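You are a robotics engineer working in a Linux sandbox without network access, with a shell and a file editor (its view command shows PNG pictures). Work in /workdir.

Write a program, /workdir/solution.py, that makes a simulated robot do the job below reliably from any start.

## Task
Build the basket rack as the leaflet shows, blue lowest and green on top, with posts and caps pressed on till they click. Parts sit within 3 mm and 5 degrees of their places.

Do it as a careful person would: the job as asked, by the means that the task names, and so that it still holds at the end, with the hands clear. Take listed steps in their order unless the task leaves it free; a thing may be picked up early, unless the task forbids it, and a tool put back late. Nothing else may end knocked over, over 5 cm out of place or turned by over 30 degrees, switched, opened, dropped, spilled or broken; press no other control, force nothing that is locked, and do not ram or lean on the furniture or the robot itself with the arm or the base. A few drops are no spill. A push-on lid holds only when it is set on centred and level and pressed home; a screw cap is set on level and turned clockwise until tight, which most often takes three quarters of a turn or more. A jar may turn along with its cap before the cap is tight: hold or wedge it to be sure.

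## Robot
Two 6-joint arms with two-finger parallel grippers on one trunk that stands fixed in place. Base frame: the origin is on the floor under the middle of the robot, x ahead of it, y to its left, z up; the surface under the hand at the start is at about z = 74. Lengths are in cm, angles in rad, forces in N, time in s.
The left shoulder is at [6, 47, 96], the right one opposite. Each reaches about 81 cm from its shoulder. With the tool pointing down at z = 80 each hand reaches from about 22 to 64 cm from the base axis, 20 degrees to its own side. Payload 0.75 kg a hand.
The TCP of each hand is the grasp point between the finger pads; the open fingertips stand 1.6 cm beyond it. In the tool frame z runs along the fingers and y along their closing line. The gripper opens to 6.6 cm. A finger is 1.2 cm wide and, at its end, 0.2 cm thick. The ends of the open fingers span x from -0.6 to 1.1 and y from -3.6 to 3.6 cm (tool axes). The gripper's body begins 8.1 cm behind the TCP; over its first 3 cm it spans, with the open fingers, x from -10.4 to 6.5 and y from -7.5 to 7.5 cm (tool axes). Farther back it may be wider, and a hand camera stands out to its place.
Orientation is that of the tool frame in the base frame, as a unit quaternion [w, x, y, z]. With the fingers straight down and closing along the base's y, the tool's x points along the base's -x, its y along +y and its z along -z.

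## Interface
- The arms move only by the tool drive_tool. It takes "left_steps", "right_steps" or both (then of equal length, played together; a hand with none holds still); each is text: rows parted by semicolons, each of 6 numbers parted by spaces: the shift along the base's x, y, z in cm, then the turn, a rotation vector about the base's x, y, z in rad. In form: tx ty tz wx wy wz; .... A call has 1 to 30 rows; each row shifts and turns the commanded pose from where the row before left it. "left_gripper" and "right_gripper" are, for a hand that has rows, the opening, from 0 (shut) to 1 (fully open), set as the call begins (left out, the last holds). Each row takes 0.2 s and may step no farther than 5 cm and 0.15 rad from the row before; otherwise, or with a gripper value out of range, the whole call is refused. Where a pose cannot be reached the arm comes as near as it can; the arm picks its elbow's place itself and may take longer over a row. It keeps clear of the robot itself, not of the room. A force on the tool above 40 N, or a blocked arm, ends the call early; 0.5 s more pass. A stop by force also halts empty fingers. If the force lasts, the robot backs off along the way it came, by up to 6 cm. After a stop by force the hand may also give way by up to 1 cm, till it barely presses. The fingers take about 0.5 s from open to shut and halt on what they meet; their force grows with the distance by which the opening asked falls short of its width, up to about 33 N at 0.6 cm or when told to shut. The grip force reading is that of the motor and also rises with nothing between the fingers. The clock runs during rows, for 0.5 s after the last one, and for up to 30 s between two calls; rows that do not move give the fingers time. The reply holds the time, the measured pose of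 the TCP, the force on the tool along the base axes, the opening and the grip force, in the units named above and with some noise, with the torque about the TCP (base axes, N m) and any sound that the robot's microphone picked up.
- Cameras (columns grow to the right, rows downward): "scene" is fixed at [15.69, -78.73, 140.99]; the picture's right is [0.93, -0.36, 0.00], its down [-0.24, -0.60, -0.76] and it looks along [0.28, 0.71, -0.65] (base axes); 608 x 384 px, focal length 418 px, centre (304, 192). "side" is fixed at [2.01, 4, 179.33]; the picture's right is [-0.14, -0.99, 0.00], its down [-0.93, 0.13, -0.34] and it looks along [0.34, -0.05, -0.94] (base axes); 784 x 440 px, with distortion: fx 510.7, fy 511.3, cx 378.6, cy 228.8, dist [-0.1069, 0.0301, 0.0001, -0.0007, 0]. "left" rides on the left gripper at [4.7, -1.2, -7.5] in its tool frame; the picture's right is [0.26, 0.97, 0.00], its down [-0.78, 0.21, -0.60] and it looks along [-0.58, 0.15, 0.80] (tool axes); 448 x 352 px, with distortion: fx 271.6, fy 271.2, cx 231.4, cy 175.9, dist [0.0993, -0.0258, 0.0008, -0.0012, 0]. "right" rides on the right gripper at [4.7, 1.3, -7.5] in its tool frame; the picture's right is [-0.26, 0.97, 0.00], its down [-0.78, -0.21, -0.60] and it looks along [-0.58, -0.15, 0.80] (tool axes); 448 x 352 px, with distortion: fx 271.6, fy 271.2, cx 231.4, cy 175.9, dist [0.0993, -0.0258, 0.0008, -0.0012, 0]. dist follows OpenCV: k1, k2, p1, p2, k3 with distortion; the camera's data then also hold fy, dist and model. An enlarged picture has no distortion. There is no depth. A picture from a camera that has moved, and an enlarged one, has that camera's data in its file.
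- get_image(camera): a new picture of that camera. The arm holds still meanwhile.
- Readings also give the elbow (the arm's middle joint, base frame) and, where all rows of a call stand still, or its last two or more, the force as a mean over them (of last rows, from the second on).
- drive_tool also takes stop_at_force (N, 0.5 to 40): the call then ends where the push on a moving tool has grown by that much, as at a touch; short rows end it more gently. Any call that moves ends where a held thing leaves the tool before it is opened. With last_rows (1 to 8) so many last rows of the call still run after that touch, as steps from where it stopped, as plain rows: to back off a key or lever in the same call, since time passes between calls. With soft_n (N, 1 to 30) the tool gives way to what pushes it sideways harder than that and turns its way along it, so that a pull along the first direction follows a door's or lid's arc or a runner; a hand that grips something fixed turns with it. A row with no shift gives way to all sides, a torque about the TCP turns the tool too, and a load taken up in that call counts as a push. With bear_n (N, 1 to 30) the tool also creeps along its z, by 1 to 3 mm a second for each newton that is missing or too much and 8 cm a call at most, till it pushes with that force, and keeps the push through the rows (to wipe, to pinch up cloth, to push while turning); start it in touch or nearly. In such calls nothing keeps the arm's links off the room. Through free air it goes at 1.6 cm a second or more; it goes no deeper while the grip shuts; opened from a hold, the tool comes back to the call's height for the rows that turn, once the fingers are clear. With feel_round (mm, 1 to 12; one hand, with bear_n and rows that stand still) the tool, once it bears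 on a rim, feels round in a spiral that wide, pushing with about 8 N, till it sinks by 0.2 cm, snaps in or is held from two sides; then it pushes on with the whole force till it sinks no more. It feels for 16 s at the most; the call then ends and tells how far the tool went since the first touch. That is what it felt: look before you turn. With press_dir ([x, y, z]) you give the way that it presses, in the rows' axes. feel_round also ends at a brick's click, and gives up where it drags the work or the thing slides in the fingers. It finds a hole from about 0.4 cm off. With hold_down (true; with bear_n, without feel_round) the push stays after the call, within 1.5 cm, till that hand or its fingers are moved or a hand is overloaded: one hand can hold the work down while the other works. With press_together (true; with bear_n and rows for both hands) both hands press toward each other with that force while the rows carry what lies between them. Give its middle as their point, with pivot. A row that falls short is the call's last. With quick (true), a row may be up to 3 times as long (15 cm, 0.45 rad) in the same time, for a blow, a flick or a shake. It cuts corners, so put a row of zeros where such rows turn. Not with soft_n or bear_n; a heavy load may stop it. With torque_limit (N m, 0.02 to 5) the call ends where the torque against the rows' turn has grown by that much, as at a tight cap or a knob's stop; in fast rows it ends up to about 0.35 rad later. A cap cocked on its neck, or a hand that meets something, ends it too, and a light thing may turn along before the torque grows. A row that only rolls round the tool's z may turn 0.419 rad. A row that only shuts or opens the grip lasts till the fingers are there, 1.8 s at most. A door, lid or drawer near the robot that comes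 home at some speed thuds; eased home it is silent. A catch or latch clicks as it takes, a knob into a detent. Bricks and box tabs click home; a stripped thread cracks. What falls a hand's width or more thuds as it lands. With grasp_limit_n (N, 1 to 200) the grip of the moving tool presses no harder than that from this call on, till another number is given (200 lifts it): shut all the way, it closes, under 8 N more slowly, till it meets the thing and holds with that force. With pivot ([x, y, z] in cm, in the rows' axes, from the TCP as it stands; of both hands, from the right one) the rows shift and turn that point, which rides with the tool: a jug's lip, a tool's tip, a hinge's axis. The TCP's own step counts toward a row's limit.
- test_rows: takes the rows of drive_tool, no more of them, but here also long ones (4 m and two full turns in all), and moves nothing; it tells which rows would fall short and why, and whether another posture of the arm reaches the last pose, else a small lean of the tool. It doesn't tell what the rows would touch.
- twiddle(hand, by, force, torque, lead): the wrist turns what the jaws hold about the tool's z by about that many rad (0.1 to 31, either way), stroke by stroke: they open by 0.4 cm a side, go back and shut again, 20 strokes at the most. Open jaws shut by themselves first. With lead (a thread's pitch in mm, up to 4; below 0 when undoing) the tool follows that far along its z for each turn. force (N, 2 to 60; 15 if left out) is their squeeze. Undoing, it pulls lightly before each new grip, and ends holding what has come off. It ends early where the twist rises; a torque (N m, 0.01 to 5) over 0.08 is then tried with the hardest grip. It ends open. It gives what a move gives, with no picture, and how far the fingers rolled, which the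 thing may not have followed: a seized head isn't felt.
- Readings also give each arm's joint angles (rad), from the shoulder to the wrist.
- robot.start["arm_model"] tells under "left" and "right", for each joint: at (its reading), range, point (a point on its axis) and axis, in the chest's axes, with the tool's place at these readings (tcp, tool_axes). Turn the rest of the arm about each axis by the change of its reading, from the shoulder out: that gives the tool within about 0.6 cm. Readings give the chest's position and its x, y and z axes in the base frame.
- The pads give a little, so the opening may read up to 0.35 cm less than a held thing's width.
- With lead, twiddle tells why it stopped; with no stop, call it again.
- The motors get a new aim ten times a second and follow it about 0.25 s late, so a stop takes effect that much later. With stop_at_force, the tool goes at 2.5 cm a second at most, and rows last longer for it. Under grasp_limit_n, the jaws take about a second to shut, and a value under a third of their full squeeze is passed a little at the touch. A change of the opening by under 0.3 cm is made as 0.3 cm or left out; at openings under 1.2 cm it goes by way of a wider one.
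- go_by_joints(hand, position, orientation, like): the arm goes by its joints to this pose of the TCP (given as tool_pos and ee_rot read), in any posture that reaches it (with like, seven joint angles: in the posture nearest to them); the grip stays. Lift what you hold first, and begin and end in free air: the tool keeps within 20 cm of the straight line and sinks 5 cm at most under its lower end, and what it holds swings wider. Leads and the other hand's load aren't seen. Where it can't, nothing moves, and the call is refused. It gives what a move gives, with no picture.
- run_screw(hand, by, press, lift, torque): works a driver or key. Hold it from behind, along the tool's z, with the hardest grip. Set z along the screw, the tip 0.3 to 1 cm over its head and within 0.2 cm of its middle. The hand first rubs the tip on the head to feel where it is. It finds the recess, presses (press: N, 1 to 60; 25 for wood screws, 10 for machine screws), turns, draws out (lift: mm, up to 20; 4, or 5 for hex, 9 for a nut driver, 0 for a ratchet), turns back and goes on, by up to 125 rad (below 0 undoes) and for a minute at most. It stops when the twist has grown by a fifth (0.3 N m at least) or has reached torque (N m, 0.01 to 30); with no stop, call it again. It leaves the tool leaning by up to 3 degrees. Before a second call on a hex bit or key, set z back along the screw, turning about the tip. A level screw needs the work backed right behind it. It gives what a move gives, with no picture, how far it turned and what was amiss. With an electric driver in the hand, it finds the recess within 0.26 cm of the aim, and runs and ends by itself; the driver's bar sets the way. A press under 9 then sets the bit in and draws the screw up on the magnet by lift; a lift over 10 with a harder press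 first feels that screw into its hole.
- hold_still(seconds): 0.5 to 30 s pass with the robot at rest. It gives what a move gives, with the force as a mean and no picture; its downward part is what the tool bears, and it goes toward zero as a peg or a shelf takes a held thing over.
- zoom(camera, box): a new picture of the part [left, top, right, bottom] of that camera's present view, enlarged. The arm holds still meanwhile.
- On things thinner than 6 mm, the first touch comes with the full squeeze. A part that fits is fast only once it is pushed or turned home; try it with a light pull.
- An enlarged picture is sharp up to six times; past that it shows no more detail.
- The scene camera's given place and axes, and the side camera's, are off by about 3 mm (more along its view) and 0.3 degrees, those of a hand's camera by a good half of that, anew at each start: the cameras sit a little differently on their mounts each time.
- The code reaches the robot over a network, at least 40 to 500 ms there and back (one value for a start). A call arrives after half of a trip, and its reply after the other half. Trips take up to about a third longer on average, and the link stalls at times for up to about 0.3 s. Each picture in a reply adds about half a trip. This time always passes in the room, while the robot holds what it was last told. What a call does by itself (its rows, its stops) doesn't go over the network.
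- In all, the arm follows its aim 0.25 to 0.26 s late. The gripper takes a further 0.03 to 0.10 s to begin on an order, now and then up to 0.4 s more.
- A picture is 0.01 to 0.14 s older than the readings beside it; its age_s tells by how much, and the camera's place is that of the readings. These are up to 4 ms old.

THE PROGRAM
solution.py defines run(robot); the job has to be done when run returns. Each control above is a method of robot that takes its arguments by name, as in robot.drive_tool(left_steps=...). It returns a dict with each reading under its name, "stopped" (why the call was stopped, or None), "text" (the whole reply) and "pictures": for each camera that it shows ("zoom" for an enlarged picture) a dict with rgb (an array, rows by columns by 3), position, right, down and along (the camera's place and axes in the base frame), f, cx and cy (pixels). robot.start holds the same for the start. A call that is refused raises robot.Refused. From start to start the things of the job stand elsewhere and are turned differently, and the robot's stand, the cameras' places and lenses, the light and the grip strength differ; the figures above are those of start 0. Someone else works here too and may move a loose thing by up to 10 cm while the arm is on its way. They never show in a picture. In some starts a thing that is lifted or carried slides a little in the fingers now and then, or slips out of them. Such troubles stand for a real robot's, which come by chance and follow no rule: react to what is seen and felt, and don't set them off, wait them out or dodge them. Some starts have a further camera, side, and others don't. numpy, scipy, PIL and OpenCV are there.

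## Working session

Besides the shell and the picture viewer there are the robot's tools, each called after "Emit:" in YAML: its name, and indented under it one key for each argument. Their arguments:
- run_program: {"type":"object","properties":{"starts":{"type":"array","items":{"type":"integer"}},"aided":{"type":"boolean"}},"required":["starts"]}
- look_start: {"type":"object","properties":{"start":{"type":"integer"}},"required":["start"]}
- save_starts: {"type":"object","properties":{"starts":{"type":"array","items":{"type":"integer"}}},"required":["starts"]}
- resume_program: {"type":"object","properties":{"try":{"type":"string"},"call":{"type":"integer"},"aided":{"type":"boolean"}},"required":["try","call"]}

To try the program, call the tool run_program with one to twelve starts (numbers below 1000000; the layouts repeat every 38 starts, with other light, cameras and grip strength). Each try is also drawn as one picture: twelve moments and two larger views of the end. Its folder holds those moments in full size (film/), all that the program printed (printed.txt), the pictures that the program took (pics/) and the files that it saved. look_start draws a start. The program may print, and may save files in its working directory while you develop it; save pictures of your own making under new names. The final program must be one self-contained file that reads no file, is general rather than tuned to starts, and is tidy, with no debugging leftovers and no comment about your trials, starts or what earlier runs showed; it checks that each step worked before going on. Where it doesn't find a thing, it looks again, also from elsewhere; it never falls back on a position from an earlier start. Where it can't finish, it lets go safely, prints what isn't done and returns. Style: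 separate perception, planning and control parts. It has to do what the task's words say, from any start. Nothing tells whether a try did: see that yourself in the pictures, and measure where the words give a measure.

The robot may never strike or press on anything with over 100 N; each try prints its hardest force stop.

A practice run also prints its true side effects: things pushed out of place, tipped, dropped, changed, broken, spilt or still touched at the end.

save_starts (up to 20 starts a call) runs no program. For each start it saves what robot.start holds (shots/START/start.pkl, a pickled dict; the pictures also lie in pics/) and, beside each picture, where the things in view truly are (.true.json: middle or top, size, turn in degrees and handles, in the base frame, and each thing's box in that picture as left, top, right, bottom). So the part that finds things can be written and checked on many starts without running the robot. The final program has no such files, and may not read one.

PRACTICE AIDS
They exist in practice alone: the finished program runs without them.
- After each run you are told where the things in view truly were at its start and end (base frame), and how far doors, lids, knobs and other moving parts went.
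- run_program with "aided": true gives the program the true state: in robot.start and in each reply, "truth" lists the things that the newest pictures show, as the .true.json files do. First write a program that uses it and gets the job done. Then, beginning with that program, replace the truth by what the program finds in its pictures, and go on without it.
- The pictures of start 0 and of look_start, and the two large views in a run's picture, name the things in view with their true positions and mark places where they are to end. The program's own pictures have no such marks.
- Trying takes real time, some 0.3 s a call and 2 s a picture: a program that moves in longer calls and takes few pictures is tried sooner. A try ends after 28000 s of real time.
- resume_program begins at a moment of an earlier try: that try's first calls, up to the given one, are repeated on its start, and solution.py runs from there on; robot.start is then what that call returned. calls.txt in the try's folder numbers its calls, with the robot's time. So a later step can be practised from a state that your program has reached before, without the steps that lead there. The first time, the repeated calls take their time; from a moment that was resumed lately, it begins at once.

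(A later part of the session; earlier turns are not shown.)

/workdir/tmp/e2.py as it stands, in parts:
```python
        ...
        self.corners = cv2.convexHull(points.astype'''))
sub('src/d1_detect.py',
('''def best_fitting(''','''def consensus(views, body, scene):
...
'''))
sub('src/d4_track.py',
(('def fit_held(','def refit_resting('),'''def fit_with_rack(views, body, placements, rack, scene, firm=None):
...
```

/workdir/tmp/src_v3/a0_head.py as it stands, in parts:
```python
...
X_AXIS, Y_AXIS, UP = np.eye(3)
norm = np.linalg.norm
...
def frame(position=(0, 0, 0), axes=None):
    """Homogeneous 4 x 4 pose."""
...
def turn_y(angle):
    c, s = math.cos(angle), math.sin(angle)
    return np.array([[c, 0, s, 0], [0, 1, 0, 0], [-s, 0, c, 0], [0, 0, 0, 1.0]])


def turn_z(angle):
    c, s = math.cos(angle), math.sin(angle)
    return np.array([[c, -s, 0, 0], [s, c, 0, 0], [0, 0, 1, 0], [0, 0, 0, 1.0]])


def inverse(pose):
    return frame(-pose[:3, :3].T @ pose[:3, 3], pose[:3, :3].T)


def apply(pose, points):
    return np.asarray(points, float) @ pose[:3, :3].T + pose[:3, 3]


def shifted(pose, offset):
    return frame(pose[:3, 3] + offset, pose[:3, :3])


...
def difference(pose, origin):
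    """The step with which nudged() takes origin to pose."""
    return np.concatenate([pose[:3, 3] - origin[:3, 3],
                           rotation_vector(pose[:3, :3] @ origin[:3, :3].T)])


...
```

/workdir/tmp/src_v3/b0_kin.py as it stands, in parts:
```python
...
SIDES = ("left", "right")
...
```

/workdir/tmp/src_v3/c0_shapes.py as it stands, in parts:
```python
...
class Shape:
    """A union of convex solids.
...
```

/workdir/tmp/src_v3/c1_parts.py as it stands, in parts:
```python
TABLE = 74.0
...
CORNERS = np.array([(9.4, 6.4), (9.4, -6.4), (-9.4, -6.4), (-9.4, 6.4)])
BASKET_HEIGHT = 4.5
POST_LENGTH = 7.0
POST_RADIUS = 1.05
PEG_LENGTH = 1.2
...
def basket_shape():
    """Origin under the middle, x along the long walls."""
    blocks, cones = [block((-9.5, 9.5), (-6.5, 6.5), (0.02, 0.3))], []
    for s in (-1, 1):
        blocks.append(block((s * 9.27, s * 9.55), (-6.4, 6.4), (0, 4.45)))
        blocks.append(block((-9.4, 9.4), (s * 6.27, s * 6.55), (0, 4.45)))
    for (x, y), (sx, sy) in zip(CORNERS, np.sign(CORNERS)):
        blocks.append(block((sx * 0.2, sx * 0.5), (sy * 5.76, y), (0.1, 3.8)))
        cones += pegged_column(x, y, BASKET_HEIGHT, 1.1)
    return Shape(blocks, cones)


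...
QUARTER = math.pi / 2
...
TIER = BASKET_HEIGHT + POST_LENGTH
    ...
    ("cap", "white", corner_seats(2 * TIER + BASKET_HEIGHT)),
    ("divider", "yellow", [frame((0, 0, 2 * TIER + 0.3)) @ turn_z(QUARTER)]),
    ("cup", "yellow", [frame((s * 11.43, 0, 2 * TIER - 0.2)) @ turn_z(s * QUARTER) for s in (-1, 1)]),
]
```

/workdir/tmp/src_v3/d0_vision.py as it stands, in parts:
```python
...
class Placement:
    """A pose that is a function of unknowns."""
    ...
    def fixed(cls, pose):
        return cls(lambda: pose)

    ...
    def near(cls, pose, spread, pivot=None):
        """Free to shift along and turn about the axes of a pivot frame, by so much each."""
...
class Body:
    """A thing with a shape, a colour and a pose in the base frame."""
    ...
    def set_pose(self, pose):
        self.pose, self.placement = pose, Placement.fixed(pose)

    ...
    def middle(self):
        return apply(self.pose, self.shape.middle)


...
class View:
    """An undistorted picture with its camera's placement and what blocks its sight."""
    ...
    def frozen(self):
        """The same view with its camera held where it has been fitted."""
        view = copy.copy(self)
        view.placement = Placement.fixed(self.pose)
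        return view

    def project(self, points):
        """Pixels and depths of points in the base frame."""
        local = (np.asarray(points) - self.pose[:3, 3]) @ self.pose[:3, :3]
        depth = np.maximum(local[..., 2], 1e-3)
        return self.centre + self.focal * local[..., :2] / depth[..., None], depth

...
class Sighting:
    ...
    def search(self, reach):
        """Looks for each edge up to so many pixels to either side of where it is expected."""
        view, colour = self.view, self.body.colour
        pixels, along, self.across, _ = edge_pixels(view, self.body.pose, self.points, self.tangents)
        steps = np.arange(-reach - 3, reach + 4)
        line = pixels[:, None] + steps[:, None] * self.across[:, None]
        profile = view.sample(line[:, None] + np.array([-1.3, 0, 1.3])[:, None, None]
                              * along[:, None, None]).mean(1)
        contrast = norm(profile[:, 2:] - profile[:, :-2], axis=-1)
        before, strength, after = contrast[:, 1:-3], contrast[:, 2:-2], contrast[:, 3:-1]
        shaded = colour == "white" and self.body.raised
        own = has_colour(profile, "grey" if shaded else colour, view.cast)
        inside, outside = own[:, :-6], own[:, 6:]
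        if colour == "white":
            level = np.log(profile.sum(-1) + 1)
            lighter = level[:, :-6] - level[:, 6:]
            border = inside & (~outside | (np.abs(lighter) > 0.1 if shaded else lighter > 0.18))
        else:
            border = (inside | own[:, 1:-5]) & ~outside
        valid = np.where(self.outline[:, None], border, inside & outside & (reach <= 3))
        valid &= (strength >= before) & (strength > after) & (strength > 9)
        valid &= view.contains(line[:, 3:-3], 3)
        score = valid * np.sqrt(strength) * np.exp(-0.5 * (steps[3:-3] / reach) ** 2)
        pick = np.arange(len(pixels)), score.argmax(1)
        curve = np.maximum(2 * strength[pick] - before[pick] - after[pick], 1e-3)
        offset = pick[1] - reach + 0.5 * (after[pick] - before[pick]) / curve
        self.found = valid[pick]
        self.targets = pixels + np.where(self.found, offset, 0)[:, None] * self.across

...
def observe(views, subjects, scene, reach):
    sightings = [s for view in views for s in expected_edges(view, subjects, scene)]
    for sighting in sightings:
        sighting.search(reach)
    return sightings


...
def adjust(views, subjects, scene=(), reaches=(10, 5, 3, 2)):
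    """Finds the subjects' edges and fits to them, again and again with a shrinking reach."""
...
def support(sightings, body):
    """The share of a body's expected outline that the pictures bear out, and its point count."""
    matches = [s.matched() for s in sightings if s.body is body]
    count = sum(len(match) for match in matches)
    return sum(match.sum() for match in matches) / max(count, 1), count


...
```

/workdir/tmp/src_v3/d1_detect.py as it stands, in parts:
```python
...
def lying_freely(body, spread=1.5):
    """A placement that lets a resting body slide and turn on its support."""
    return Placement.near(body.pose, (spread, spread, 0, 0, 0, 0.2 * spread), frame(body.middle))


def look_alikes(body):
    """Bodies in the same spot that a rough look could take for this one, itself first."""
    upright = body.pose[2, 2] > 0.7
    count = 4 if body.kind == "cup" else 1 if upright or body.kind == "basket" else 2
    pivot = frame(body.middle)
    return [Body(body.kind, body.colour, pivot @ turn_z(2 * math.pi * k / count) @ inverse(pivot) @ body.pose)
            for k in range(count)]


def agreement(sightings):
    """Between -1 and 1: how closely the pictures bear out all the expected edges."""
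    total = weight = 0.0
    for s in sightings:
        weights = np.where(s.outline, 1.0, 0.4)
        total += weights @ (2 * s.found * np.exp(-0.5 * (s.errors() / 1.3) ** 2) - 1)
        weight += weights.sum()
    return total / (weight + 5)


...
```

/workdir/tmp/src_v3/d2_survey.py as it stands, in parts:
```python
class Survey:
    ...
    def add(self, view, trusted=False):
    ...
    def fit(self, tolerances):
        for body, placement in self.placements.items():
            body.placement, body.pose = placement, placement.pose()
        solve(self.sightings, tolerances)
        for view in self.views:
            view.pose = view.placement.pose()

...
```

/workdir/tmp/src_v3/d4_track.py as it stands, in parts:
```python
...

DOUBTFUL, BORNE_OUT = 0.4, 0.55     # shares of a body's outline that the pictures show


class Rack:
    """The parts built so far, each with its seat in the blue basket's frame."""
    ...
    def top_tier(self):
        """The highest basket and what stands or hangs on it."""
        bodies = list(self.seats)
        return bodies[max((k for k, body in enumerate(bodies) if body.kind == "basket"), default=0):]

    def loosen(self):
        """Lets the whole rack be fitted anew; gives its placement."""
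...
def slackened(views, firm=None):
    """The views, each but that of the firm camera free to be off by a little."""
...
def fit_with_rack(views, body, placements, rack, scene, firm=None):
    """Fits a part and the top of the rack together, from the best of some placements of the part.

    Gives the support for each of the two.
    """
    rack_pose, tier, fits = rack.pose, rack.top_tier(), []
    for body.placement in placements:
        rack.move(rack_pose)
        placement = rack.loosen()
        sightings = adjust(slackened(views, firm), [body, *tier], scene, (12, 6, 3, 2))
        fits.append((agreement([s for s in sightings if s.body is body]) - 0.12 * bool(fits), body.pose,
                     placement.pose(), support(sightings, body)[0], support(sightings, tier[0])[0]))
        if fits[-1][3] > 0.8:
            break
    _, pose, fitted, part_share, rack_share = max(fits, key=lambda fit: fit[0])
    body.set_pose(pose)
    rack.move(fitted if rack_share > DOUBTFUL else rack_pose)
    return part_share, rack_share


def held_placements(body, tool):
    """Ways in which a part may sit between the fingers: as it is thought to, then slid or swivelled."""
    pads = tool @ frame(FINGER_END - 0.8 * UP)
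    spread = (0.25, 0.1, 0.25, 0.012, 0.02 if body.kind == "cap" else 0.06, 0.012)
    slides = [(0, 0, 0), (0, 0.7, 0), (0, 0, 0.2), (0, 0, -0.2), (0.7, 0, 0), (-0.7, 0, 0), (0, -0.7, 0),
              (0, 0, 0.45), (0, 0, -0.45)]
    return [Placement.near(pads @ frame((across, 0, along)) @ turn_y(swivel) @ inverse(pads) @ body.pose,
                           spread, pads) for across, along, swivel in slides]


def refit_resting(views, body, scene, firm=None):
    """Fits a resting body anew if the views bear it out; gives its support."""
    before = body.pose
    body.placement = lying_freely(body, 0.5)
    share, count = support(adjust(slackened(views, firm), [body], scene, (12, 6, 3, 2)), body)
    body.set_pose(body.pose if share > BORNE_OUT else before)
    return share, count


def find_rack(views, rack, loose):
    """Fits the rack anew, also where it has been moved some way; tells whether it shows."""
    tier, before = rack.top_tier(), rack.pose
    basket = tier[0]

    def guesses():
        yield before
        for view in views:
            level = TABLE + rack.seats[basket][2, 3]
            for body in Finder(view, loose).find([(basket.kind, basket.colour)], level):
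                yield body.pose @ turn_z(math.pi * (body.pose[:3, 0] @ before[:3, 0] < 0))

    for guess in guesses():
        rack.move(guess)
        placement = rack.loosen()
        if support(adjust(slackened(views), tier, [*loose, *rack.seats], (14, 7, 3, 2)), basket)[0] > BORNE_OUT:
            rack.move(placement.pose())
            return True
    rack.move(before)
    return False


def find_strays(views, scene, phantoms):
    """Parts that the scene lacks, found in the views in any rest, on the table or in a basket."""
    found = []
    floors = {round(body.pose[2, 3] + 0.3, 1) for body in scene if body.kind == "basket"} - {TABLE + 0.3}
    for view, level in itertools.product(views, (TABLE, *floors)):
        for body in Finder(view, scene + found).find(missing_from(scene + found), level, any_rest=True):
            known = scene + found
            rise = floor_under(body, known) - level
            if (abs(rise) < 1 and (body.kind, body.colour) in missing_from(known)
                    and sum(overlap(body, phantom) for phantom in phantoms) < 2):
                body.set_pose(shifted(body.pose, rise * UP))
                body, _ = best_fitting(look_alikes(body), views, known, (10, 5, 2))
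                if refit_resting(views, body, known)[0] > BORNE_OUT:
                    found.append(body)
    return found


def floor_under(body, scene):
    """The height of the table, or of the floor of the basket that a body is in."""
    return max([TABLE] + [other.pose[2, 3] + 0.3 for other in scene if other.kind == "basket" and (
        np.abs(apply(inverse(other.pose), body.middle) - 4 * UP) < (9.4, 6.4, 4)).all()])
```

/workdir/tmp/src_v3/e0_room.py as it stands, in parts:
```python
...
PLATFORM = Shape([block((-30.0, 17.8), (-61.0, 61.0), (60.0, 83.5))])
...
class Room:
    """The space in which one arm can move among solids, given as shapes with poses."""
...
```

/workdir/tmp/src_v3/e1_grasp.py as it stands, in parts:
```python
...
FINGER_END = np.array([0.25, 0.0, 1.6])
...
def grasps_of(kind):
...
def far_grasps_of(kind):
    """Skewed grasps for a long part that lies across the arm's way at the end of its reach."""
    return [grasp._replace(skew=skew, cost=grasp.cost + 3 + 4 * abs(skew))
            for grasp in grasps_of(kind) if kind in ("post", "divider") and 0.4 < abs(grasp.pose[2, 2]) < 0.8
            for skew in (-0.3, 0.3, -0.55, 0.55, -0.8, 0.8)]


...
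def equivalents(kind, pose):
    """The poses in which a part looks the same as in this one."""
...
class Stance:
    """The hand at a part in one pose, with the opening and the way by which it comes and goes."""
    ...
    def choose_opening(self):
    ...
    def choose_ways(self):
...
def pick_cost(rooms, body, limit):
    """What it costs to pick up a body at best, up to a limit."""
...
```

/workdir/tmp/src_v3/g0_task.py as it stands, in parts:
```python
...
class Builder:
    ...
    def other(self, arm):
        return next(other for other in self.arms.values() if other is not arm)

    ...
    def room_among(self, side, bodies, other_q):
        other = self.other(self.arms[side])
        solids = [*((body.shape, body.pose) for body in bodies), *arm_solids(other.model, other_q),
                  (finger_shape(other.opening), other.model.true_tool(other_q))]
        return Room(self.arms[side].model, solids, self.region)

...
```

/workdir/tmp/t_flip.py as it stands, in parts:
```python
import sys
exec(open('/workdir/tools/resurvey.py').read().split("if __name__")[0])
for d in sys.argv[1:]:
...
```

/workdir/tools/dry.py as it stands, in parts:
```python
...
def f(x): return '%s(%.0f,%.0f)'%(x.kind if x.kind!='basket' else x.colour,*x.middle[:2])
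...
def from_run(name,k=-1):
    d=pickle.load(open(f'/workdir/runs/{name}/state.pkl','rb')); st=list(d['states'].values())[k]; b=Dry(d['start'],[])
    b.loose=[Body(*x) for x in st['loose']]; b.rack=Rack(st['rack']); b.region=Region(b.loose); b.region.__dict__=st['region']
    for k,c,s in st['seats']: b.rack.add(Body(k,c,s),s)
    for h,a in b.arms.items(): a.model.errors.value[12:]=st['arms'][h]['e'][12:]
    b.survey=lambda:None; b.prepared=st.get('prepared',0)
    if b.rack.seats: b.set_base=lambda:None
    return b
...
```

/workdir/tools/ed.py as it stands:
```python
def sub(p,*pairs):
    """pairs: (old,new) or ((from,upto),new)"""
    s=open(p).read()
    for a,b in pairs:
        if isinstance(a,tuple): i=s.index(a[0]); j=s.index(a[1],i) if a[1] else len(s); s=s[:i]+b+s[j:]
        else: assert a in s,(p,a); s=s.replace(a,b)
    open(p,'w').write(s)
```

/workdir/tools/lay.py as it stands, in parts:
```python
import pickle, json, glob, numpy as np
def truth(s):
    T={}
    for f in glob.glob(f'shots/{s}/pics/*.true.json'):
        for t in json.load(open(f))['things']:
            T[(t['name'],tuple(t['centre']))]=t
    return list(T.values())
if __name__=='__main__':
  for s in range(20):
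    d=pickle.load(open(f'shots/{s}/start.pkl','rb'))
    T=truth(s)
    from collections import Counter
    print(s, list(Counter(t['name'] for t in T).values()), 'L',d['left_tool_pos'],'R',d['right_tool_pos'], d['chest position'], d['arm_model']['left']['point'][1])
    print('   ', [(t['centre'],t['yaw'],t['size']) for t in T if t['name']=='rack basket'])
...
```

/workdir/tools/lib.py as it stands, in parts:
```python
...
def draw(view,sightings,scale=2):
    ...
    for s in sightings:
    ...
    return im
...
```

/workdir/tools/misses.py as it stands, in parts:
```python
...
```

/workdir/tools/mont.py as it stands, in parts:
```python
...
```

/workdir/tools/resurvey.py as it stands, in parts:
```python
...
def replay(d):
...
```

```bash
cd /workdir && cat > tools/refit.py <<'EOF'
# replays saved fits.  load(path) -> views, body, rack, scene, firm, tool
exec(open('/workdir/tools/lib.py').read())
def load(p):
    d=pickle.load(open(p,'rb')); views=[]
    for x in d['views']:
        v=View.__new__(View); v.__dict__.update(x); v.rgb=cv2.imdecode(x['png'],1); v.screens=[(Shape(*s),P) for s,P in x['screens']]; v.placement=Placement.fixed(v.pose); views.append(v)
    scene=[Body(*x) for x in d['scene']]; body=scene[d['body']]; body.raised=bool(d['firm']); rack=Rack(d['rack'])
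    for k,s in d['seats']: rack.add(scene[k],s)
    return views,body,rack,scene,d['firm'],d['tool']
def crop(v,S,c,cm=4,size=300):
    px,dep=v.project(c); r=int(cm*v.focal/dep*3); im=draw(v,S,3); x,y=(px*3).astype(int)+1500
    return cv2.resize(cv2.copyMakeBorder(im,1500,1500,1500,1500,0)[y-r:y+r,x-r:x+r],(size,size),interpolation=cv2.INTER_AREA)
def nominal(p):
    views,body,rack,scene,firm,tool=load(p); before=body.pose
    body.placement=held_placements(body,tool)[0] if firm else Placement.near(body.pose,[.3]*3+[.03]*3,frame(body.middle)); rack.loosen()
    V=slackened(views,firm); S=adjust(V,[body,*rack.top_tier()],scene,(12,6,3,2))
    print(p,body.kind,' '.join('%s:%.2f/%d'%(s.view.name,*support([s],body)) for s in S if s.body is body),(difference(body.pose,before)*[10,10,10,1e3,1e3,1e3]).round(1))
    return V,S,body,firm
if __name__=='__main__':
    ims=[]
    for p in sys.argv[1:]:
        V,S,body,firm=nominal(p)
        ims+=[crop(v,S,body.middle,body.shape.radius*1.6) for v in V if v.name==firm or len(sys.argv)<4]
    while len(ims)%4: ims.append(ims[0]*0)
    cv2.imwrite('/workdir/tmp/a.png',np.vstack([np.hstack(ims[k:k+4]) for k in range(0,len(ims),4)]))
EOF
grep -l "^\[577 949s" runs/015_*/trace.txt; grep -l "^\[903 1429s" runs/015_*/trace.txt; python tools/refit.py runs/015_start2/fit054[19].pkl runs/015_start2/fit0557.pkl runs/015_start2/fit0579.pkl runs/015_start5/fit05{77,85}.pkl runs/015_start8/fit05{08,13}.pkl
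```

```text
runs/015_start5/trace.txt
runs/015_start5/trace.txt
runs/015_start2/fit0541.pkl cap right:0.56/63 [ 0.4  0.5  1.  -0.2  0.3 -0. ]
runs/015_start2/fit0549.pkl cap right:0.70/46 [ 0.  -0.1 -0.1 -1.9 -1.5  0. ]
runs/015_start2/fit0557.pkl cap right:0.58/62 [-0.  -0.1 -0.3 -0.  -0.2  0. ]
runs/015_start2/fit0579.pkl cap right:0.50/60 [-0.8  0.4 -4.4 -0.8 -1.3  0. ]
runs/015_start5/fit0577.pkl cap scene:1.00/8 right:0.37/57 [ 0.3  1.3 -0.9 -0.1 -1.5 -0. ]
runs/015_start5/fit0585.pkl cap scene:1.00/10 right:0.62/52 [ 0.1  0.2  0.7 -4.4 -0.8 -0. ]
runs/015_start8/fit0508.pkl cap right:0.55/55 side:1.00/4 [ 0.1  0.  -0.3  0.2  0.  -0. ]
runs/015_start8/fit0513.pkl cap right:0.68/53 [ 0.   0.1  0.4 -0.9 -0.3 -0. ]
```

View /workdir/tmp/a.png

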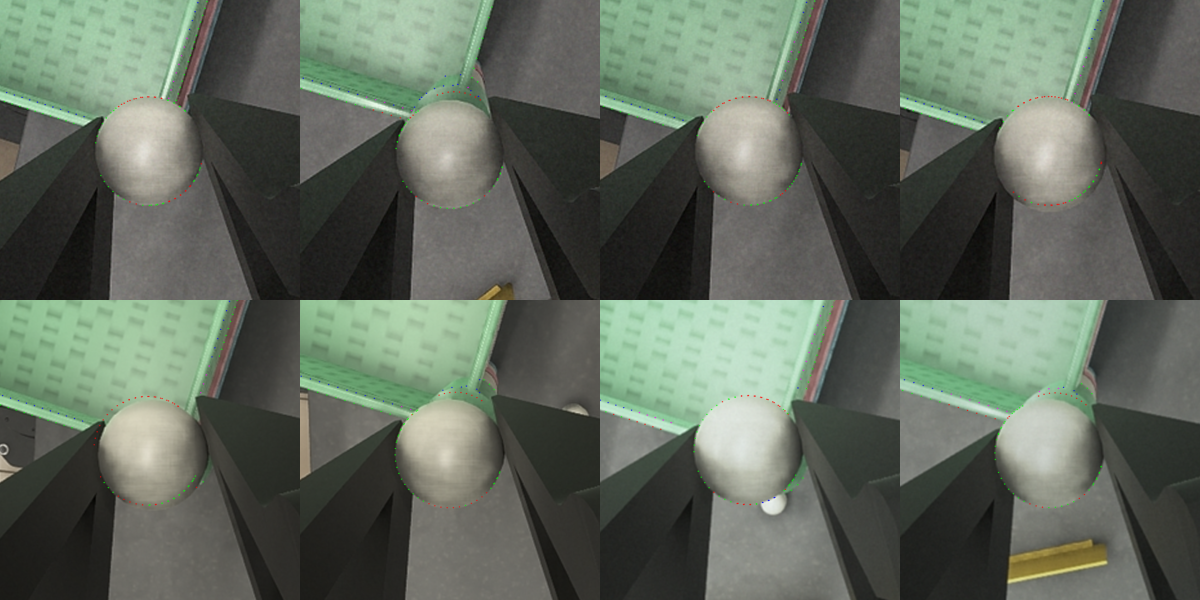

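```bash
cd /workdir && cat > tmp/t_white.py <<'EOF'
import sys,io,contextlib
exec(open('/workdir/tools/refit.py').read().split("if __name__")[0])
R={}
for p in sorted(glob.glob('runs/015_*/fit*.pkl')):
    if 'start3/' in p: continue
    d=pickle.load(open(p,'rb'))
    if d['scene'][d['body']][1]!='white': continue
    with contextlib.redirect_stdout(io.StringIO()): V,S,body,firm=nominal(p)
    R[p]=(body.kind,support(S,body)[0],body.pose)
pickle.dump(R,open(sys.argv[1],'wb'))
for k in ('post','cap'): x=[r[1] for r in R.values() if r[0]==k]; print(k,len(x),np.percentile(x,[0,5,10,25,50,90]))
if len(sys.argv)>2:
    O=pickle.load(open(sys.argv[2],'rb')); d={p:norm(R[p][2][:3,3]-O[p][2][:3,3])*10 for p in R}
    print(np.percentile(list(d.values()),[50,90,100]),[(p[9:],round(d[p],1),round(O[p][1],2),round(R[p][1],2)) for p in d if d[p]>.6])
EOF
python tmp/t_white.py tmp/w0.pkl
cat > tmp/e1.py <<'EOF'
exec(open('/workdir/tools/ed.py').read())
sub('src/d0_vision.py',
(("        if colour == \"white\":\n            level","        else:\n            border = (inside"),
'''        if colour == "white":
            lighter = np.log((profile[:, :-6] + 1) / (profile[:, 6:] + 1))
            border = inside & (~outside | (norm(lighter, axis=-1) > 0.11 if shaded else lighter.mean(-1) > 0.18))
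'''))
EOF
python tmp/e1.py; python tmp/t_white.py tmp/w1.pkl tmp/w0.pkl; python tools/misses.py 015 post | tail -8 | cut -c1-200
```

```text
post 77 [0.702 0.853 0.865 0.91  0.963 0.993]
cap 63 [0.446 0.557 0.582 0.754 0.9   0.967]
post 77 [0.727 0.904 0.914 0.939 0.974 0.994]
cap 63 [0.717 0.75  0.759 0.854 0.923 0.975]
[0.01  0.091 4.379] [('start11/fit0624.pkl', np.float64(0.9), np.float64(0.81), np.float64(0.91)), ('start2/fit0579.pkl', np.float64(4.4), np.float64(0.5), np.float64(0.75)), ('start5/fit0577.pkl', np.float64(1.8), np.float64(0.45), np.float64(0.83))]
    [458] fit_held [0.91 0.99] scene:1.00/28 right:0.81/94 side:1.00/80 slid [-0. -0.1 0. 0.3 -2.6 1.2] rack [ 0. 0. -0.1 -0.2]
    [458] seated_tool err mm/mrad [-0.4 2. 15. 0.4 2.7 0.3]
    [459] nudge [-0.3 0.1 0.9 6.4 0.1 0.5] F0 [ 1. 10. -3.]
    [460] nudge [-0.4 0.3 3.9 5.7 -1.7 1.3] F0 [-1. -0. 2.]
    [461] nudge [ 0.2 0.5 1.1 -0.3 -1.1 1.4] F0 [-2. -3. 6.]
    [462] nudge [ 0.4 0.8 4.8 -1.1 -2.5 3. ] F0 [-3. -3. 10.]
    [463] nudge [ 0.5 0.9 4.8 -2. -3.7 3.2] F0 [-3. -3. 10.]
    [463] lower 0.48
```

```bash
cd /workdir && cat > tmp/e1.py <<'EOF'
exec(open('/workdir/tools/ed.py').read())
sub('src/d1_detect.py',
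(("    upright = body.pose[2, 2] > 0.7","\n\ndef agreement"),
'''    lying = body.pose[2, 2] < 0.7
    turns = [(body.middle, k * QUARTER) for k in ((0, 1, 2, 3) if body.kind == "cup" else (0, 2) if lying else (0,))]
    if lying and body.kind == "post":
        turns.append((apply(body.pose, POST_LENGTH / 2 * UP), math.pi))
    return [Body(body.kind, body.colour, frame(pivot) @ turn_z(turn) @ frame(-pivot) @ body.pose)
            for pivot, turn in turns]
'''))
sub('src/d4_track.py',
(("def held_placements","\n\ndef find_rack"),
'''def held_placements(body, tool):
    """Ways in which a part may sit between the fingers: as it is thought to, then slid or swivelled."""
    pads = tool @ frame(FINGER_END - 0.8 * UP)
    spread = (0.25, 0.1, 0.25, 0.012, 0.02 if body.kind == "cap" else 0.06, 0.012)
    slips = [frame(0.7 * way) for way in (0 * UP, UP, X_AXIS, -X_AXIS, -UP)]
    if body.kind != "cap":
        slips += [turn_y(swivel) for swivel in (0.2, -0.2, 0.45, -0.45)]
    return [Placement.near(pads @ slip @ inverse(pads) @ body.pose, spread, pads) for slip in slips]


def refit_resting(views, body, scene, firm=None):
    """Fits a resting body anew, either way round, if the views bear it out; gives its support."""
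    before, fits = body.pose, []
    for alike in look_alikes(body):
        body.placement = lying_freely(alike, 0.5)
        sightings = adjust(slackened(views, firm), [body], scene, (12, 6, 3, 2))
        fits.append((agreement(sightings) - HEAD_START * bool(fits), body.pose, *support(sightings, body)))
    _, pose, share, count = max(fits, key=lambda fit: fit[0])
    body.set_pose(pose if share > BORNE_OUT else before)
    return share, count
'''),
("- 0.12 * bool(fits), body.pose,\n","- HEAD_START * bool(fits), body.pose,\n"),
("that the pictures show\n","that the pictures show\nHEAD_START = 0.12                   # by so much another fit has to beat the expected one\n"),
("floors = {round(body.pose[2, 3] + 0.3, 1) for body in scene if body.kind == \"basket\"} - {TABLE + 0.3}",
 "floors = [body.pose[2, 3] + FLOOR for body in scene if body.kind == \"basket\" and body.pose[2, 3] > TABLE + 1]"),
("[other.pose[2, 3] + 0.3 for","[other.pose[2, 3] + FLOOR for"))
sub('src/c1_parts.py',
("BASKET_HEIGHT = 4.5\n","BASKET_HEIGHT = 4.5\nFLOOR = 0.4\n"),
("(0.02, 0.3))]","(0.02, FLOOR))]"),
("2 * TIER + 0.3","2 * TIER + FLOOR"),("2 * TIER - 0.2)","2 * TIER - 0.28)"))
EOF
python tmp/e1.py; python tools/resurvey.py runs/015_start{3,5,7} | cut -c1-200
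cat > tmp/t18.py <<'EOF'
exec(open('/workdir/tools/dry.py').read().split("if __name__")[0])
b=from_run('015_start18',0)
print([f(x) for x in b.loose], b.region.corners.round())
post=min(b.loose,key=lambda x:norm(x.middle[:2]-(64.4,-10)))
import collections
for label,rooms in (('all',b.room),('empty',lambda s,_:b.room_among(s,[],b.parking['left' if s=='right' else 'right'])),('noregion',lambda s,_:Room(b.arms[s].model,[(PLATFORM,np.eye(4))],None))):
    print(label,pick_cost(rooms,post,30))
    C=collections.Counter()
    for g in grasps_of('post')+far_grasps_of('post'):
        for P in equivalents('post',post.pose):
            s=Stance(rooms('right',post),post,'post',P,g)
            if s.q is None: continue
            if s.choose_opening()==np.inf: C['opening',g.skew]+=1; continue
            if s.choose_ways()==np.inf: C['way' if s.way is None else 'lift',g.skew]+=1; continue
            C['ok',g.skew]+=1
    print(C)
EOF
python tmp/t18.py
```

```text
015_start3 2.4s 18 turned [] postponed 0 dropped ['post(35,-41)'] not found [] [] maxerr 0.50
015_start5 2.5s 18 turned [] postponed 0 dropped [] not found [] [] maxerr 0.36
015_start7 2.5s 18 turned ['post(53,11)'] postponed 0 dropped [] not found [] [] maxerr 0.23
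['pink(52,34)', 'green(59,-30)', 'cup(41,-32)', 'divider(35,-19)', 'blue(49,7)', 'cup(29,8)', 'post(64,-10)', 'post(44,-45)', 'post(33,35)', 'post(32,16)', 'post(27,29)', 'post(29,-39)', 'post(26,-34)', 'post(36,27)', 'cap(49,-9)', 'cap(25,19)', 'cap(39,-12)', 'cap(31,-30)'] [[ 71. -35.]
 [ 59.  43.]
 [ 59.  44.]
 [ 55.  50.]
 [ 29.  50.]
 [ 23.  31.]
 [ 25. -31.]
 [ 25. -40.]
 [ 29. -50.]
 [ 55. -50.]
 [ 70. -36.]
 [ 71. -36.]]
all 30
Counter({('opening', -0.8): 38, ('opening', 0.8): 33})
empty 30
Counter({('opening', -0.8): 38, ('opening', 0.8): 33})
noregion 30
Counter({('opening', -0.8): 38, ('opening', 0.8): 33})
```

```bash
cd /workdir && grep -B3 "SETBACK.*isn't where" runs/01[2-5]_*/trace.txt | grep -v "^--" | grep "pick\|SETBACK\|set_down" | cut -c1-150 | head -24; python - <<'EOF'
import pickle,numpy as np
d=pickle.load(open('/workdir/runs/015_start18/state.pkl','rb'))
import glob
last=None
for p in sorted(glob.glob('/workdir/runs/015_start18/fit*.pkl')):
    T=pickle.load(open(p,'rb'))['truth']; c=[t['centre'] for t in T if 'cup' in t['name']]
    if c and c!=last: print(p[-8:],c); last=c
for n,s in d['states'].items(): print(n,[x[2][:2,3].round() for x in s['loose'] if x[0]=='cup'],end='; ')
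EOF
grep "pick \|strays \[[a-z]" runs/015_start18/trace.txt | cut -c1-90 | head -30
```

```text
runs/014_start11/trace.txt:[311 513s c26] SETBACK in check_on the post isn't where it was
runs/014_start5/trace.txt-[74 147s c10] pick T[0.4 right w0.3 sk0.0 <blue(49.2,1.2,76.8) 0.2 p[46. -6. 77.] z[ 0.3  0.  -1. ] q[ 0.9  0.9  1.2 -0.2  0
runs/014_start5/trace.txt:[79 157s c10] SETBACK in check_on the basket isn't where it was
runs/014_start6/trace.txt-[447 636s c33] pick T[0.1 right w0.3 sk0.0 <green(64.7,-31.8,76.8) 0.0 p[ 58. -27.  77.] z[ 0.2  0.1 -1. ] q[ 0.4  0.8  1.4 
runs/014_start6/trace.txt:[451 641s c34] SETBACK in check_on the basket isn't where it was
runs/014_start8/trace.txt:[248 367s c20] SETBACK in check_on the basket isn't where it was
runs/015_start1/trace.txt-[72 123s c11] pick T[0.1 left w0.3 sk0.0 <blue(48.6,10.8,76.8) 0.1 p[44. 17. 77.] z[ 0.  0. -1.] q[-0.7  0.7  1.5 -0.   0.9 
runs/015_start1/trace.txt:[77 130s c11] SETBACK in check_on the basket isn't where it was
runs/015_start10/trace.txt:[403 554s c26] SETBACK in check_on the post isn't where it was
runs/015_start18/trace.txt:[518 634s c46] SETBACK in check_on the basket isn't where it was
runs/015_start4/trace.txt:[91 139s c12] SETBACK in check_on the post isn't where it was
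runs/015_start8/trace.txt-[96 185s c10] pick T[0.7 right w0.3 sk0.0 <blue(55.4,-2.1,76.8) 0.6 p[50. -7. 77.] z[-0.   0.3 -1. ] q[ 0.7  1.   1.   0.3  
runs/015_start8/trace.txt:[100 192s c10] SETBACK in check_on the basket isn't where it was
0129.pkl [[37.5, 45.5, 76.5], [40.6, -32.1, 76.5]]
42 [array([ 41., -32.]), array([29.,  8.])]; 75 [array([ 41., -32.]), array([38., 46.])]; 116 [array([ 41., -32.]), array([38., 46.])]; 147 [array([ 41., -32.]), array([38., 46.])]; 193 [array([ 41., -32.]), array([38., 46.])]; 221 [array([ 41., -32.]), array([38., 46.])]; 274 [array([ 41., -32.]), array([38., 46.])]; 303 [array([ 41., -32.]), array([38., 46.])]; 332 [array([ 41., -32.]), array([38., 46.])]; 425 [array([ 41., -22.]), array([38., 46.])]; 497 [array([38., 46.]), array([ 40., -12.])]; 669 [array([37., 46.]), array([ 40., -12.])]; 873 [array([38., 46.]), array([ 40., -12.])]; 1056 [array([38., 46.]), array([ 40., -12.])]; [42 76s c9] pick T[0.1 left w0.2 sk0.0 <cup(29.2,8.3,76.5) 0.1 p[27.  9. 78.] z[ 0.  0. -1
[57 99s c9] pick T[0.2 left w0.3 sk0.0 <blue(49.3,6.5,76.8) 0.1 p[42.  4. 77.] z[-0.1 -0.2
[75 118s c11] pick T[1.3 right w2.1 sk0.0 <post(44.0,-45.5,75.0) 0.7 p[ 44. -45.  76.] z[ 
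[116 164s c13] pick T[2.6 left w2.1 sk0.0 <post(33.4,35.2,75.0) 1.6 p[34. 35. 76.] z[-0.5 
[147 208s c15] pick T[2.3 right w2.1 sk0.0 <post(29.1,-39.5,75.0) 0.9 p[ 30. -40.  76.] z[
[164 228s c15] pick T[0.6 right w2.1 sk0.0 <post(46.4,-38.6,75.1) 0.5 p[ 46. -39.  76.] z[
[193 260s c16] pick T[2.2 left w2.1 sk0.0 <post(36.4,26.8,75.0) 1.7 p[37. 26. 76.] z[-0.2 
[221 293s c18] pick T[3.3 left w2.1 sk0.0 <post(32.1,16.2,75.0) 1.9 p[31. 17. 76.] z[ 0.  
[238 320s c19] pick T[0.1 left w0.3 sk0.0 <pink(51.8,33.5,76.8) 0.1 p[45. 37. 77.] z[ 0.  
[274 354s c21] pick T[3.3 right w2.1 sk0.0 <post(26.4,-33.7,75.0) 0.2 p[ 27. -33.  76.] z[
[303 388s c22] pick T[1.1 left w2.1 sk0.0 <post(39.2,27.5,75.1) 0.0 p[39. 28. 76.] z[-0. -
[332 424s c24] pick T[0.8 right w2.1 sk0.0 <cap(49.0,-8.9,75.2) 0.6 p[49. -9. 76.] z[-0.1 
[348 447s c26] pick T[2.4 right w2.1 sk0.0 <cap(39.0,-12.3,75.2) 1.9 p[ 39. -13.  76.] z[ 
[363 468s c27] pick T[0.2 right w0.3 sk0.0 <divider(35.1,-18.9,76.0) 0.1 p[ 35. -19.  77.]
[381 487s c29] pick T[0.1 right w0.3 sk0.0 <divider(39.0,-24.9,76.0) 0.0 p[ 39. -25.  77.]
[397 502s c30] pick T[0.1 right w0.2 sk0.0 <cup(40.7,-32.2,76.5) 0.1 p[ 42. -30.  78.] z[ 
[425 528s c33] pick T[0.1 right w0.2 sk0.0 <cup(40.6,-22.0,76.5) 0.0 p[ 40. -20.  78.] z[-
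[442 545s c35] pick T[0.1 right w0.2 sk0.0 <cup(43.6,-31.0,76.5) 0.0 p[ 43. -29.  78.] z[-
[458 561s c41] pick T[0.2 right w0.3 sk0.0 <green(59.5,-30.0,76.8) 0.1 p[ 52. -30.  77.] z
[493 606s c42]    strays [cup(40.0,-12.2,76.5)]
[497 610s c45] pick T[0.2 right w0.3 sk0.0 <green(59.5,-30.2,76.8) 0.1 p[ 52. -30.  77.] z
[645 745s c65]    strays [cap(70.2,12.9,75.2)]
[669 766s c68] pick T[0.1 right w0.3 sk0.0 <divider(41.7,-44.3,76.0) 0.1 p[ 42. -44.  77.]
[695 799s c70] pick T[0.1 right w0.3 sk0.0 <divider(47.1,-37.0,76.0) 0.0 p[ 47. -37.  77.]
[857 950s c90]    strays [cap(70.3,12.9,75.2)]
[873 966s c93] pick T[0.3 right w0.3 sk0.0 <divider(47.3,-36.9,76.0) 0.0 p[ 48. -37.  77.]
[939 1030s c99]    strays [cap(68.7,12.7,75.0)]
[1040 1132s c113]    strays [cap(68.0,19.0,75.0)]
[1056 1148s c116] pick T[0.3 right w0.3 sk0.0 <divider(47.4,-36.9,76.0) 0.0 p[ 48. -37.  7
```

```bash
cd /workdir && awk -F'[][ ]' '$2>=332 && $2<=520' runs/015_start18/trace.txt | grep -v "nudge\|grip\|watch\|set_aside\|views_of\|strays \[\]" | sed 's/ z\[[^]]*\] q\[[^]]*\] o[0-9.]*//g' | cut -c1-150
```

```text
[332 424s c23] mount
[332 424s c24] pick T[0.8 right w2.1 sk0.0 <cap(49.0,-8.9,75.2) 0.6 p[49. -9. 76.]> -> <0 0.0 p[ 48. -37.  76.]>]
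[336 433s c24]    check_on cap(49.0,-8.9,75.2)
[340 438s c24] set_down <0 0.0 p[ 48. -37.  76.]>
[343 444s c24]    lower 0.11
[348 447s c24]    check_on cap(48.3,-37.1,75.2)
[348 447s c26] pick T[2.4 right w2.1 sk0.0 <cap(39.0,-12.3,75.2) 1.9 p[ 39. -13.  76.]> -> <0 0.1 p[ 48. -44.  76.]>]
[350 454s c26]    check_on cap(39.0,-12.3,75.2)
[355 460s c26] set_down <0 0.1 p[ 48. -44.  76.]>
[358 465s c26]    lower 0.10
[363 468s c26]    check_on cap(48.1,-43.0,75.2)
[363 468s c27] pick T[0.2 right w0.3 sk0.0 <divider(35.1,-18.9,76.0) 0.1 p[ 35. -19.  77.]> -> <0 0.1 p[ 39. -25.  77.]>]
[367 472s c27]    check_on divider(35.1,-18.9,76.0)
[373 480s c27] set_down <0 0.1 p[ 39. -25.  77.]>
[376 484s c27]    lower 0.08
[381 487s c27]    check_on divider(39.0,-24.9,76.0)
[381 487s c29] pick T[0.1 right w0.3 sk0.0 <divider(39.0,-24.9,76.0) 0.0 p[ 39. -25.  77.]> -> <2 0.0 p[ 42. -45.  77.]>]
[385 489s c29]    check_on divider(39.0,-24.9,76.0)
[389 495s c29] set_down <2 0.0 p[ 42. -45.  77.]>
[392 500s c29]    lower 0.02
[397 502s c29]    check_on divider(41.9,-44.5,76.0)
[397 502s c30] pick T[0.1 right w0.2 sk0.0 <cup(40.7,-32.2,76.5) 0.1 p[ 42. -30.  78.]> -> <7 0.0 p[ 40. -20.  78.]>]
[401 506s c31]    check_on cup(40.7,-32.2,76.5)
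[405 511s c31] set_down <7 0.0 p[ 40. -20.  78.]>
[408 516s c31]    lower 0.06
[413 519s c31]    check_on cup(40.6,-22.1,76.5)
[413 519s c31] SETBACK in mount no grasp on the post is in reach
[413 519s c31] PRINT Setback: no grasp on the post is in reach
[413 519s c31] free_hands
[417 524s c31] take_stock
[425 528s c31]    refit cap(30.9,-29.6,75.2) [0.59 64]
[425 528s c31] mount
[425 528s c33] pick T[0.1 right w0.2 sk0.0 <cup(40.6,-22.0,76.5) 0.0 p[ 40. -20.  78.]> -> <7 0.0 p[ 43. -29.  78.]>]
[429 532s c33]    check_on cup(40.6,-22.1,76.5)
[434 539s c33] set_down <7 0.0 p[ 43. -29.  78.]>
[437 543s c33]    lower 0.07
[442 545s c33]    check_on cup(43.6,-31.0,76.5)
[442 545s c35] pick T[0.1 right w0.2 sk0.0 <cup(43.6,-31.0,76.5) 0.0 p[ 43. -29.  78.]> -> <7 0.0 p[ 37. -21.  78.]>]
[446 548s c35]    check_on cup(43.5,-31.0,76.5)
[450 554s c35] set_down <7 0.0 p[ 37. -21.  78.]>
[453 558s c35]    lower -0.04
[458 561s c35]    check_on cup(37.6,-23.4,76.5)
[458 561s c41] pick T[0.2 right w0.3 sk0.0 <green(59.5,-30.0,76.8) 0.1 p[ 52. -30.  77.]> -> <0 0.1 p[ 39. -33.  77.]>]
[462 570s c41]    check_on green(59.5,-30.0,76.8)
[466 575s c41] set_down <0 0.1 p[ 39. -33.  77.]>
[470 583s c41]    lower 1.36
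[470 583s c41] SETBACK in set_down something is under the basket
[470 583s c41] PRINT Setback: something is under the basket
[470 583s c41] free_hands
[475 589s c41] set_down <green(36.3,-26.4,78.2) 0.1 p[ 52. -30.  77.]>
[480 598s c41]    lower 0.08
[485 600s c41]    check_on green(59.6,-30.2,76.8)
[485 600s c41] take_stock
[493 606s c42]    refit cup(37.6,-23.4,76.5) [0.00 177]
[493 606s c42]    refit cap(48.1,-43.0,75.2) [0.69 65]
[493 606s c42]    refit cap(30.8,-29.4,75.2) [0.61 74]
[493 606s c42]    strays [cup(40.0,-12.2,76.5)]
[497 610s c43] mount
[497 610s c45] pick T[0.2 right w0.3 sk0.0 <green(59.5,-30.2,76.8) 0.1 p[ 52. -30.  77.]> -> <0 0.0 p[ 32. -37.  77.]>]
[501 615s c45]    check_on green(59.6,-30.3,76.8)
[506 622s c45] set_down <0 0.0 p[ 32. -37.  77.]>
[513 632s c45]    lower 0.30
[518 634s c46]    refit green(36.0,-31.0,76.8) [0.27 571]
[518 634s c46] SETBACK in check_on the basket isn't where it was
[518 634s c46] PRINT Setback: the basket isn't where it was
[518 634s c46] free_hands
```

```bash
cd /workdir && for r in 015_start10 014_start6 014_start11 014_start8; do echo $r; grep -A30 "SETBACK in check_on" runs/$r/trace.txt | grep "strays \[[a-z]" | head -1; grep -B3 "SETBACK in check_on" runs/$r/trace.txt | grep "pick\|refit" | cut -c1-100; done; ls runs/015_start10/film; python tools/mont.py tmp/a.png 3 0.7 $(ls runs/014_start6/film/* | head -6)
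```

```text
015_start10
[403 554s c26]    refit post(52.5,-22.0,75.0) [0.38 193]
014_start6
[461 650s c34]    strays [green(64.8,-38.1,76.8)]
[447 636s c33] pick T[0.1 right w0.3 sk0.0 <green(64.7,-31.8,76.8) 0.0 p[ 58. -27.  77.] z[ 0.2  0.1
[451 641s c34]    refit green(64.7,-31.8,76.8) [0.01 466]
014_start11
[311 513s c26]    refit post(38.4,-25.9,75.0) [0.16 224]
014_start8
[248 367s c20]    refit blue(39.5,1.5,76.8) [0.40 374]
00_0s.png
01_44s.png
02_90s.png
03_133s.png
04_193s.png
05_274s.png
06_428s.png
07_594s.png
08_773s.png
09_905s.png
10_1058s.png
11_1162s.png
```

View /workdir/tmp/a.png

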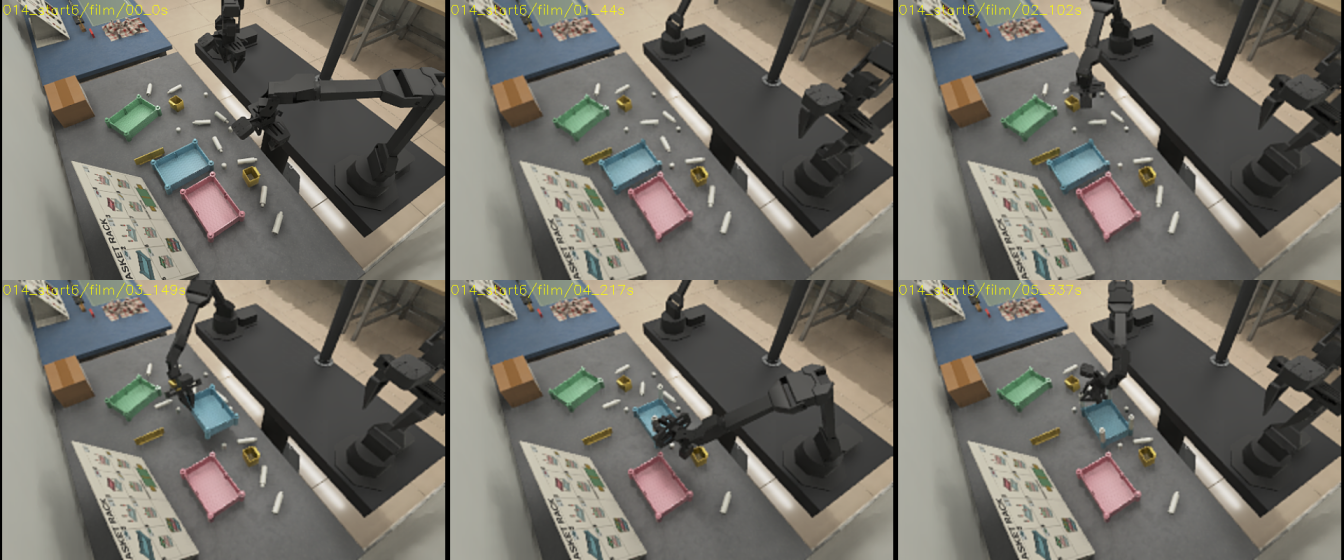

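```bash
cd /workdir && cat > tmp/t_glance.py <<'EOF'
import sys,io,contextlib
exec(open('/workdir/tools/resurvey.py').read().split("if __name__")[0])
rng=np.random.default_rng(0); R=collections.defaultdict(list)
for d in sorted(glob.glob('runs/015_*')):
    with contextlib.redirect_stdout(io.StringIO()): S,T=replay(d)
    views=[v.frozen() for v in S.views]; fixed=[v for v in views if v.name not in SIDES]; hand=[v for v in views if v.name in SIDES]
    for rep in range(4):
        V=fixed+[hand[k] for k in rng.choice(len(hand),min(rep,2),False)]
        for moved in (0,1):
            B=[]
            for b in S.bodies:
                a=rng.uniform(0,6.3); r=rng.uniform(3,10) if moved else rng.uniform(0,.25)
                B.append(Body(b.kind,b.colour,shifted(b.pose,r*np.array([np.cos(a),np.sin(a),0]))))
            t0=time.time(); O=observe(V,B,B,3); t0=time.time()-t0
            for b in B:
                f_=np.concatenate([[]]+[s.found[s.outline] for s in O if s.body is b])
                R[b.kind,moved].append((f_.mean() if len(f_) else 1,len(f_)))
print(t0)
for k in sorted(R):
    x=np.array(R[k]); g=x[:,1]>=8; print(k,len(x),'count>=8: %.2f'%g.mean(),np.percentile(x[g,0],[0,1,5,25,50,75,90,95,99]).round(2))
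EOF
python tmp/t_glance.py
```

```text
0.05858135223388672
('basket', 0) 144 count>=8: 0.99 [0.87 0.89 0.91 0.97 0.98 0.99 0.99 1.   1.  ]
('basket', 1) 144 count>=8: 0.99 [0.   0.   0.   0.01 0.05 0.17 0.28 0.32 0.42]
('cap', 0) 192 count>=8: 1.00 [0.42 0.48 0.6  0.79 0.87 0.93 0.98 1.   1.  ]
('cap', 1) 192 count>=8: 0.98 [0.   0.   0.   0.   0.04 0.16 0.28 0.46 0.69]
('cup', 0) 96 count>=8: 1.00 [0.76 0.77 0.81 0.89 0.93 0.95 0.97 0.98 0.99]
('cup', 1) 96 count>=8: 1.00 [0.   0.   0.   0.   0.01 0.06 0.19 0.22 0.3 ]
('divider', 0) 48 count>=8: 1.00 [0.57 0.57 0.62 0.86 0.91 0.94 0.98 0.99 1.  ]
('divider', 1) 48 count>=8: 1.00 [0.   0.   0.   0.   0.   0.04 0.27 0.31 0.36]
('post', 0) 384 count>=8: 1.00 [0.51 0.65 0.79 0.91 0.95 0.98 1.   1.   1.  ]
('post', 1) 384 count>=8: 0.99 [0.   0.   0.   0.04 0.11 0.2  0.36 0.42 0.59]
```

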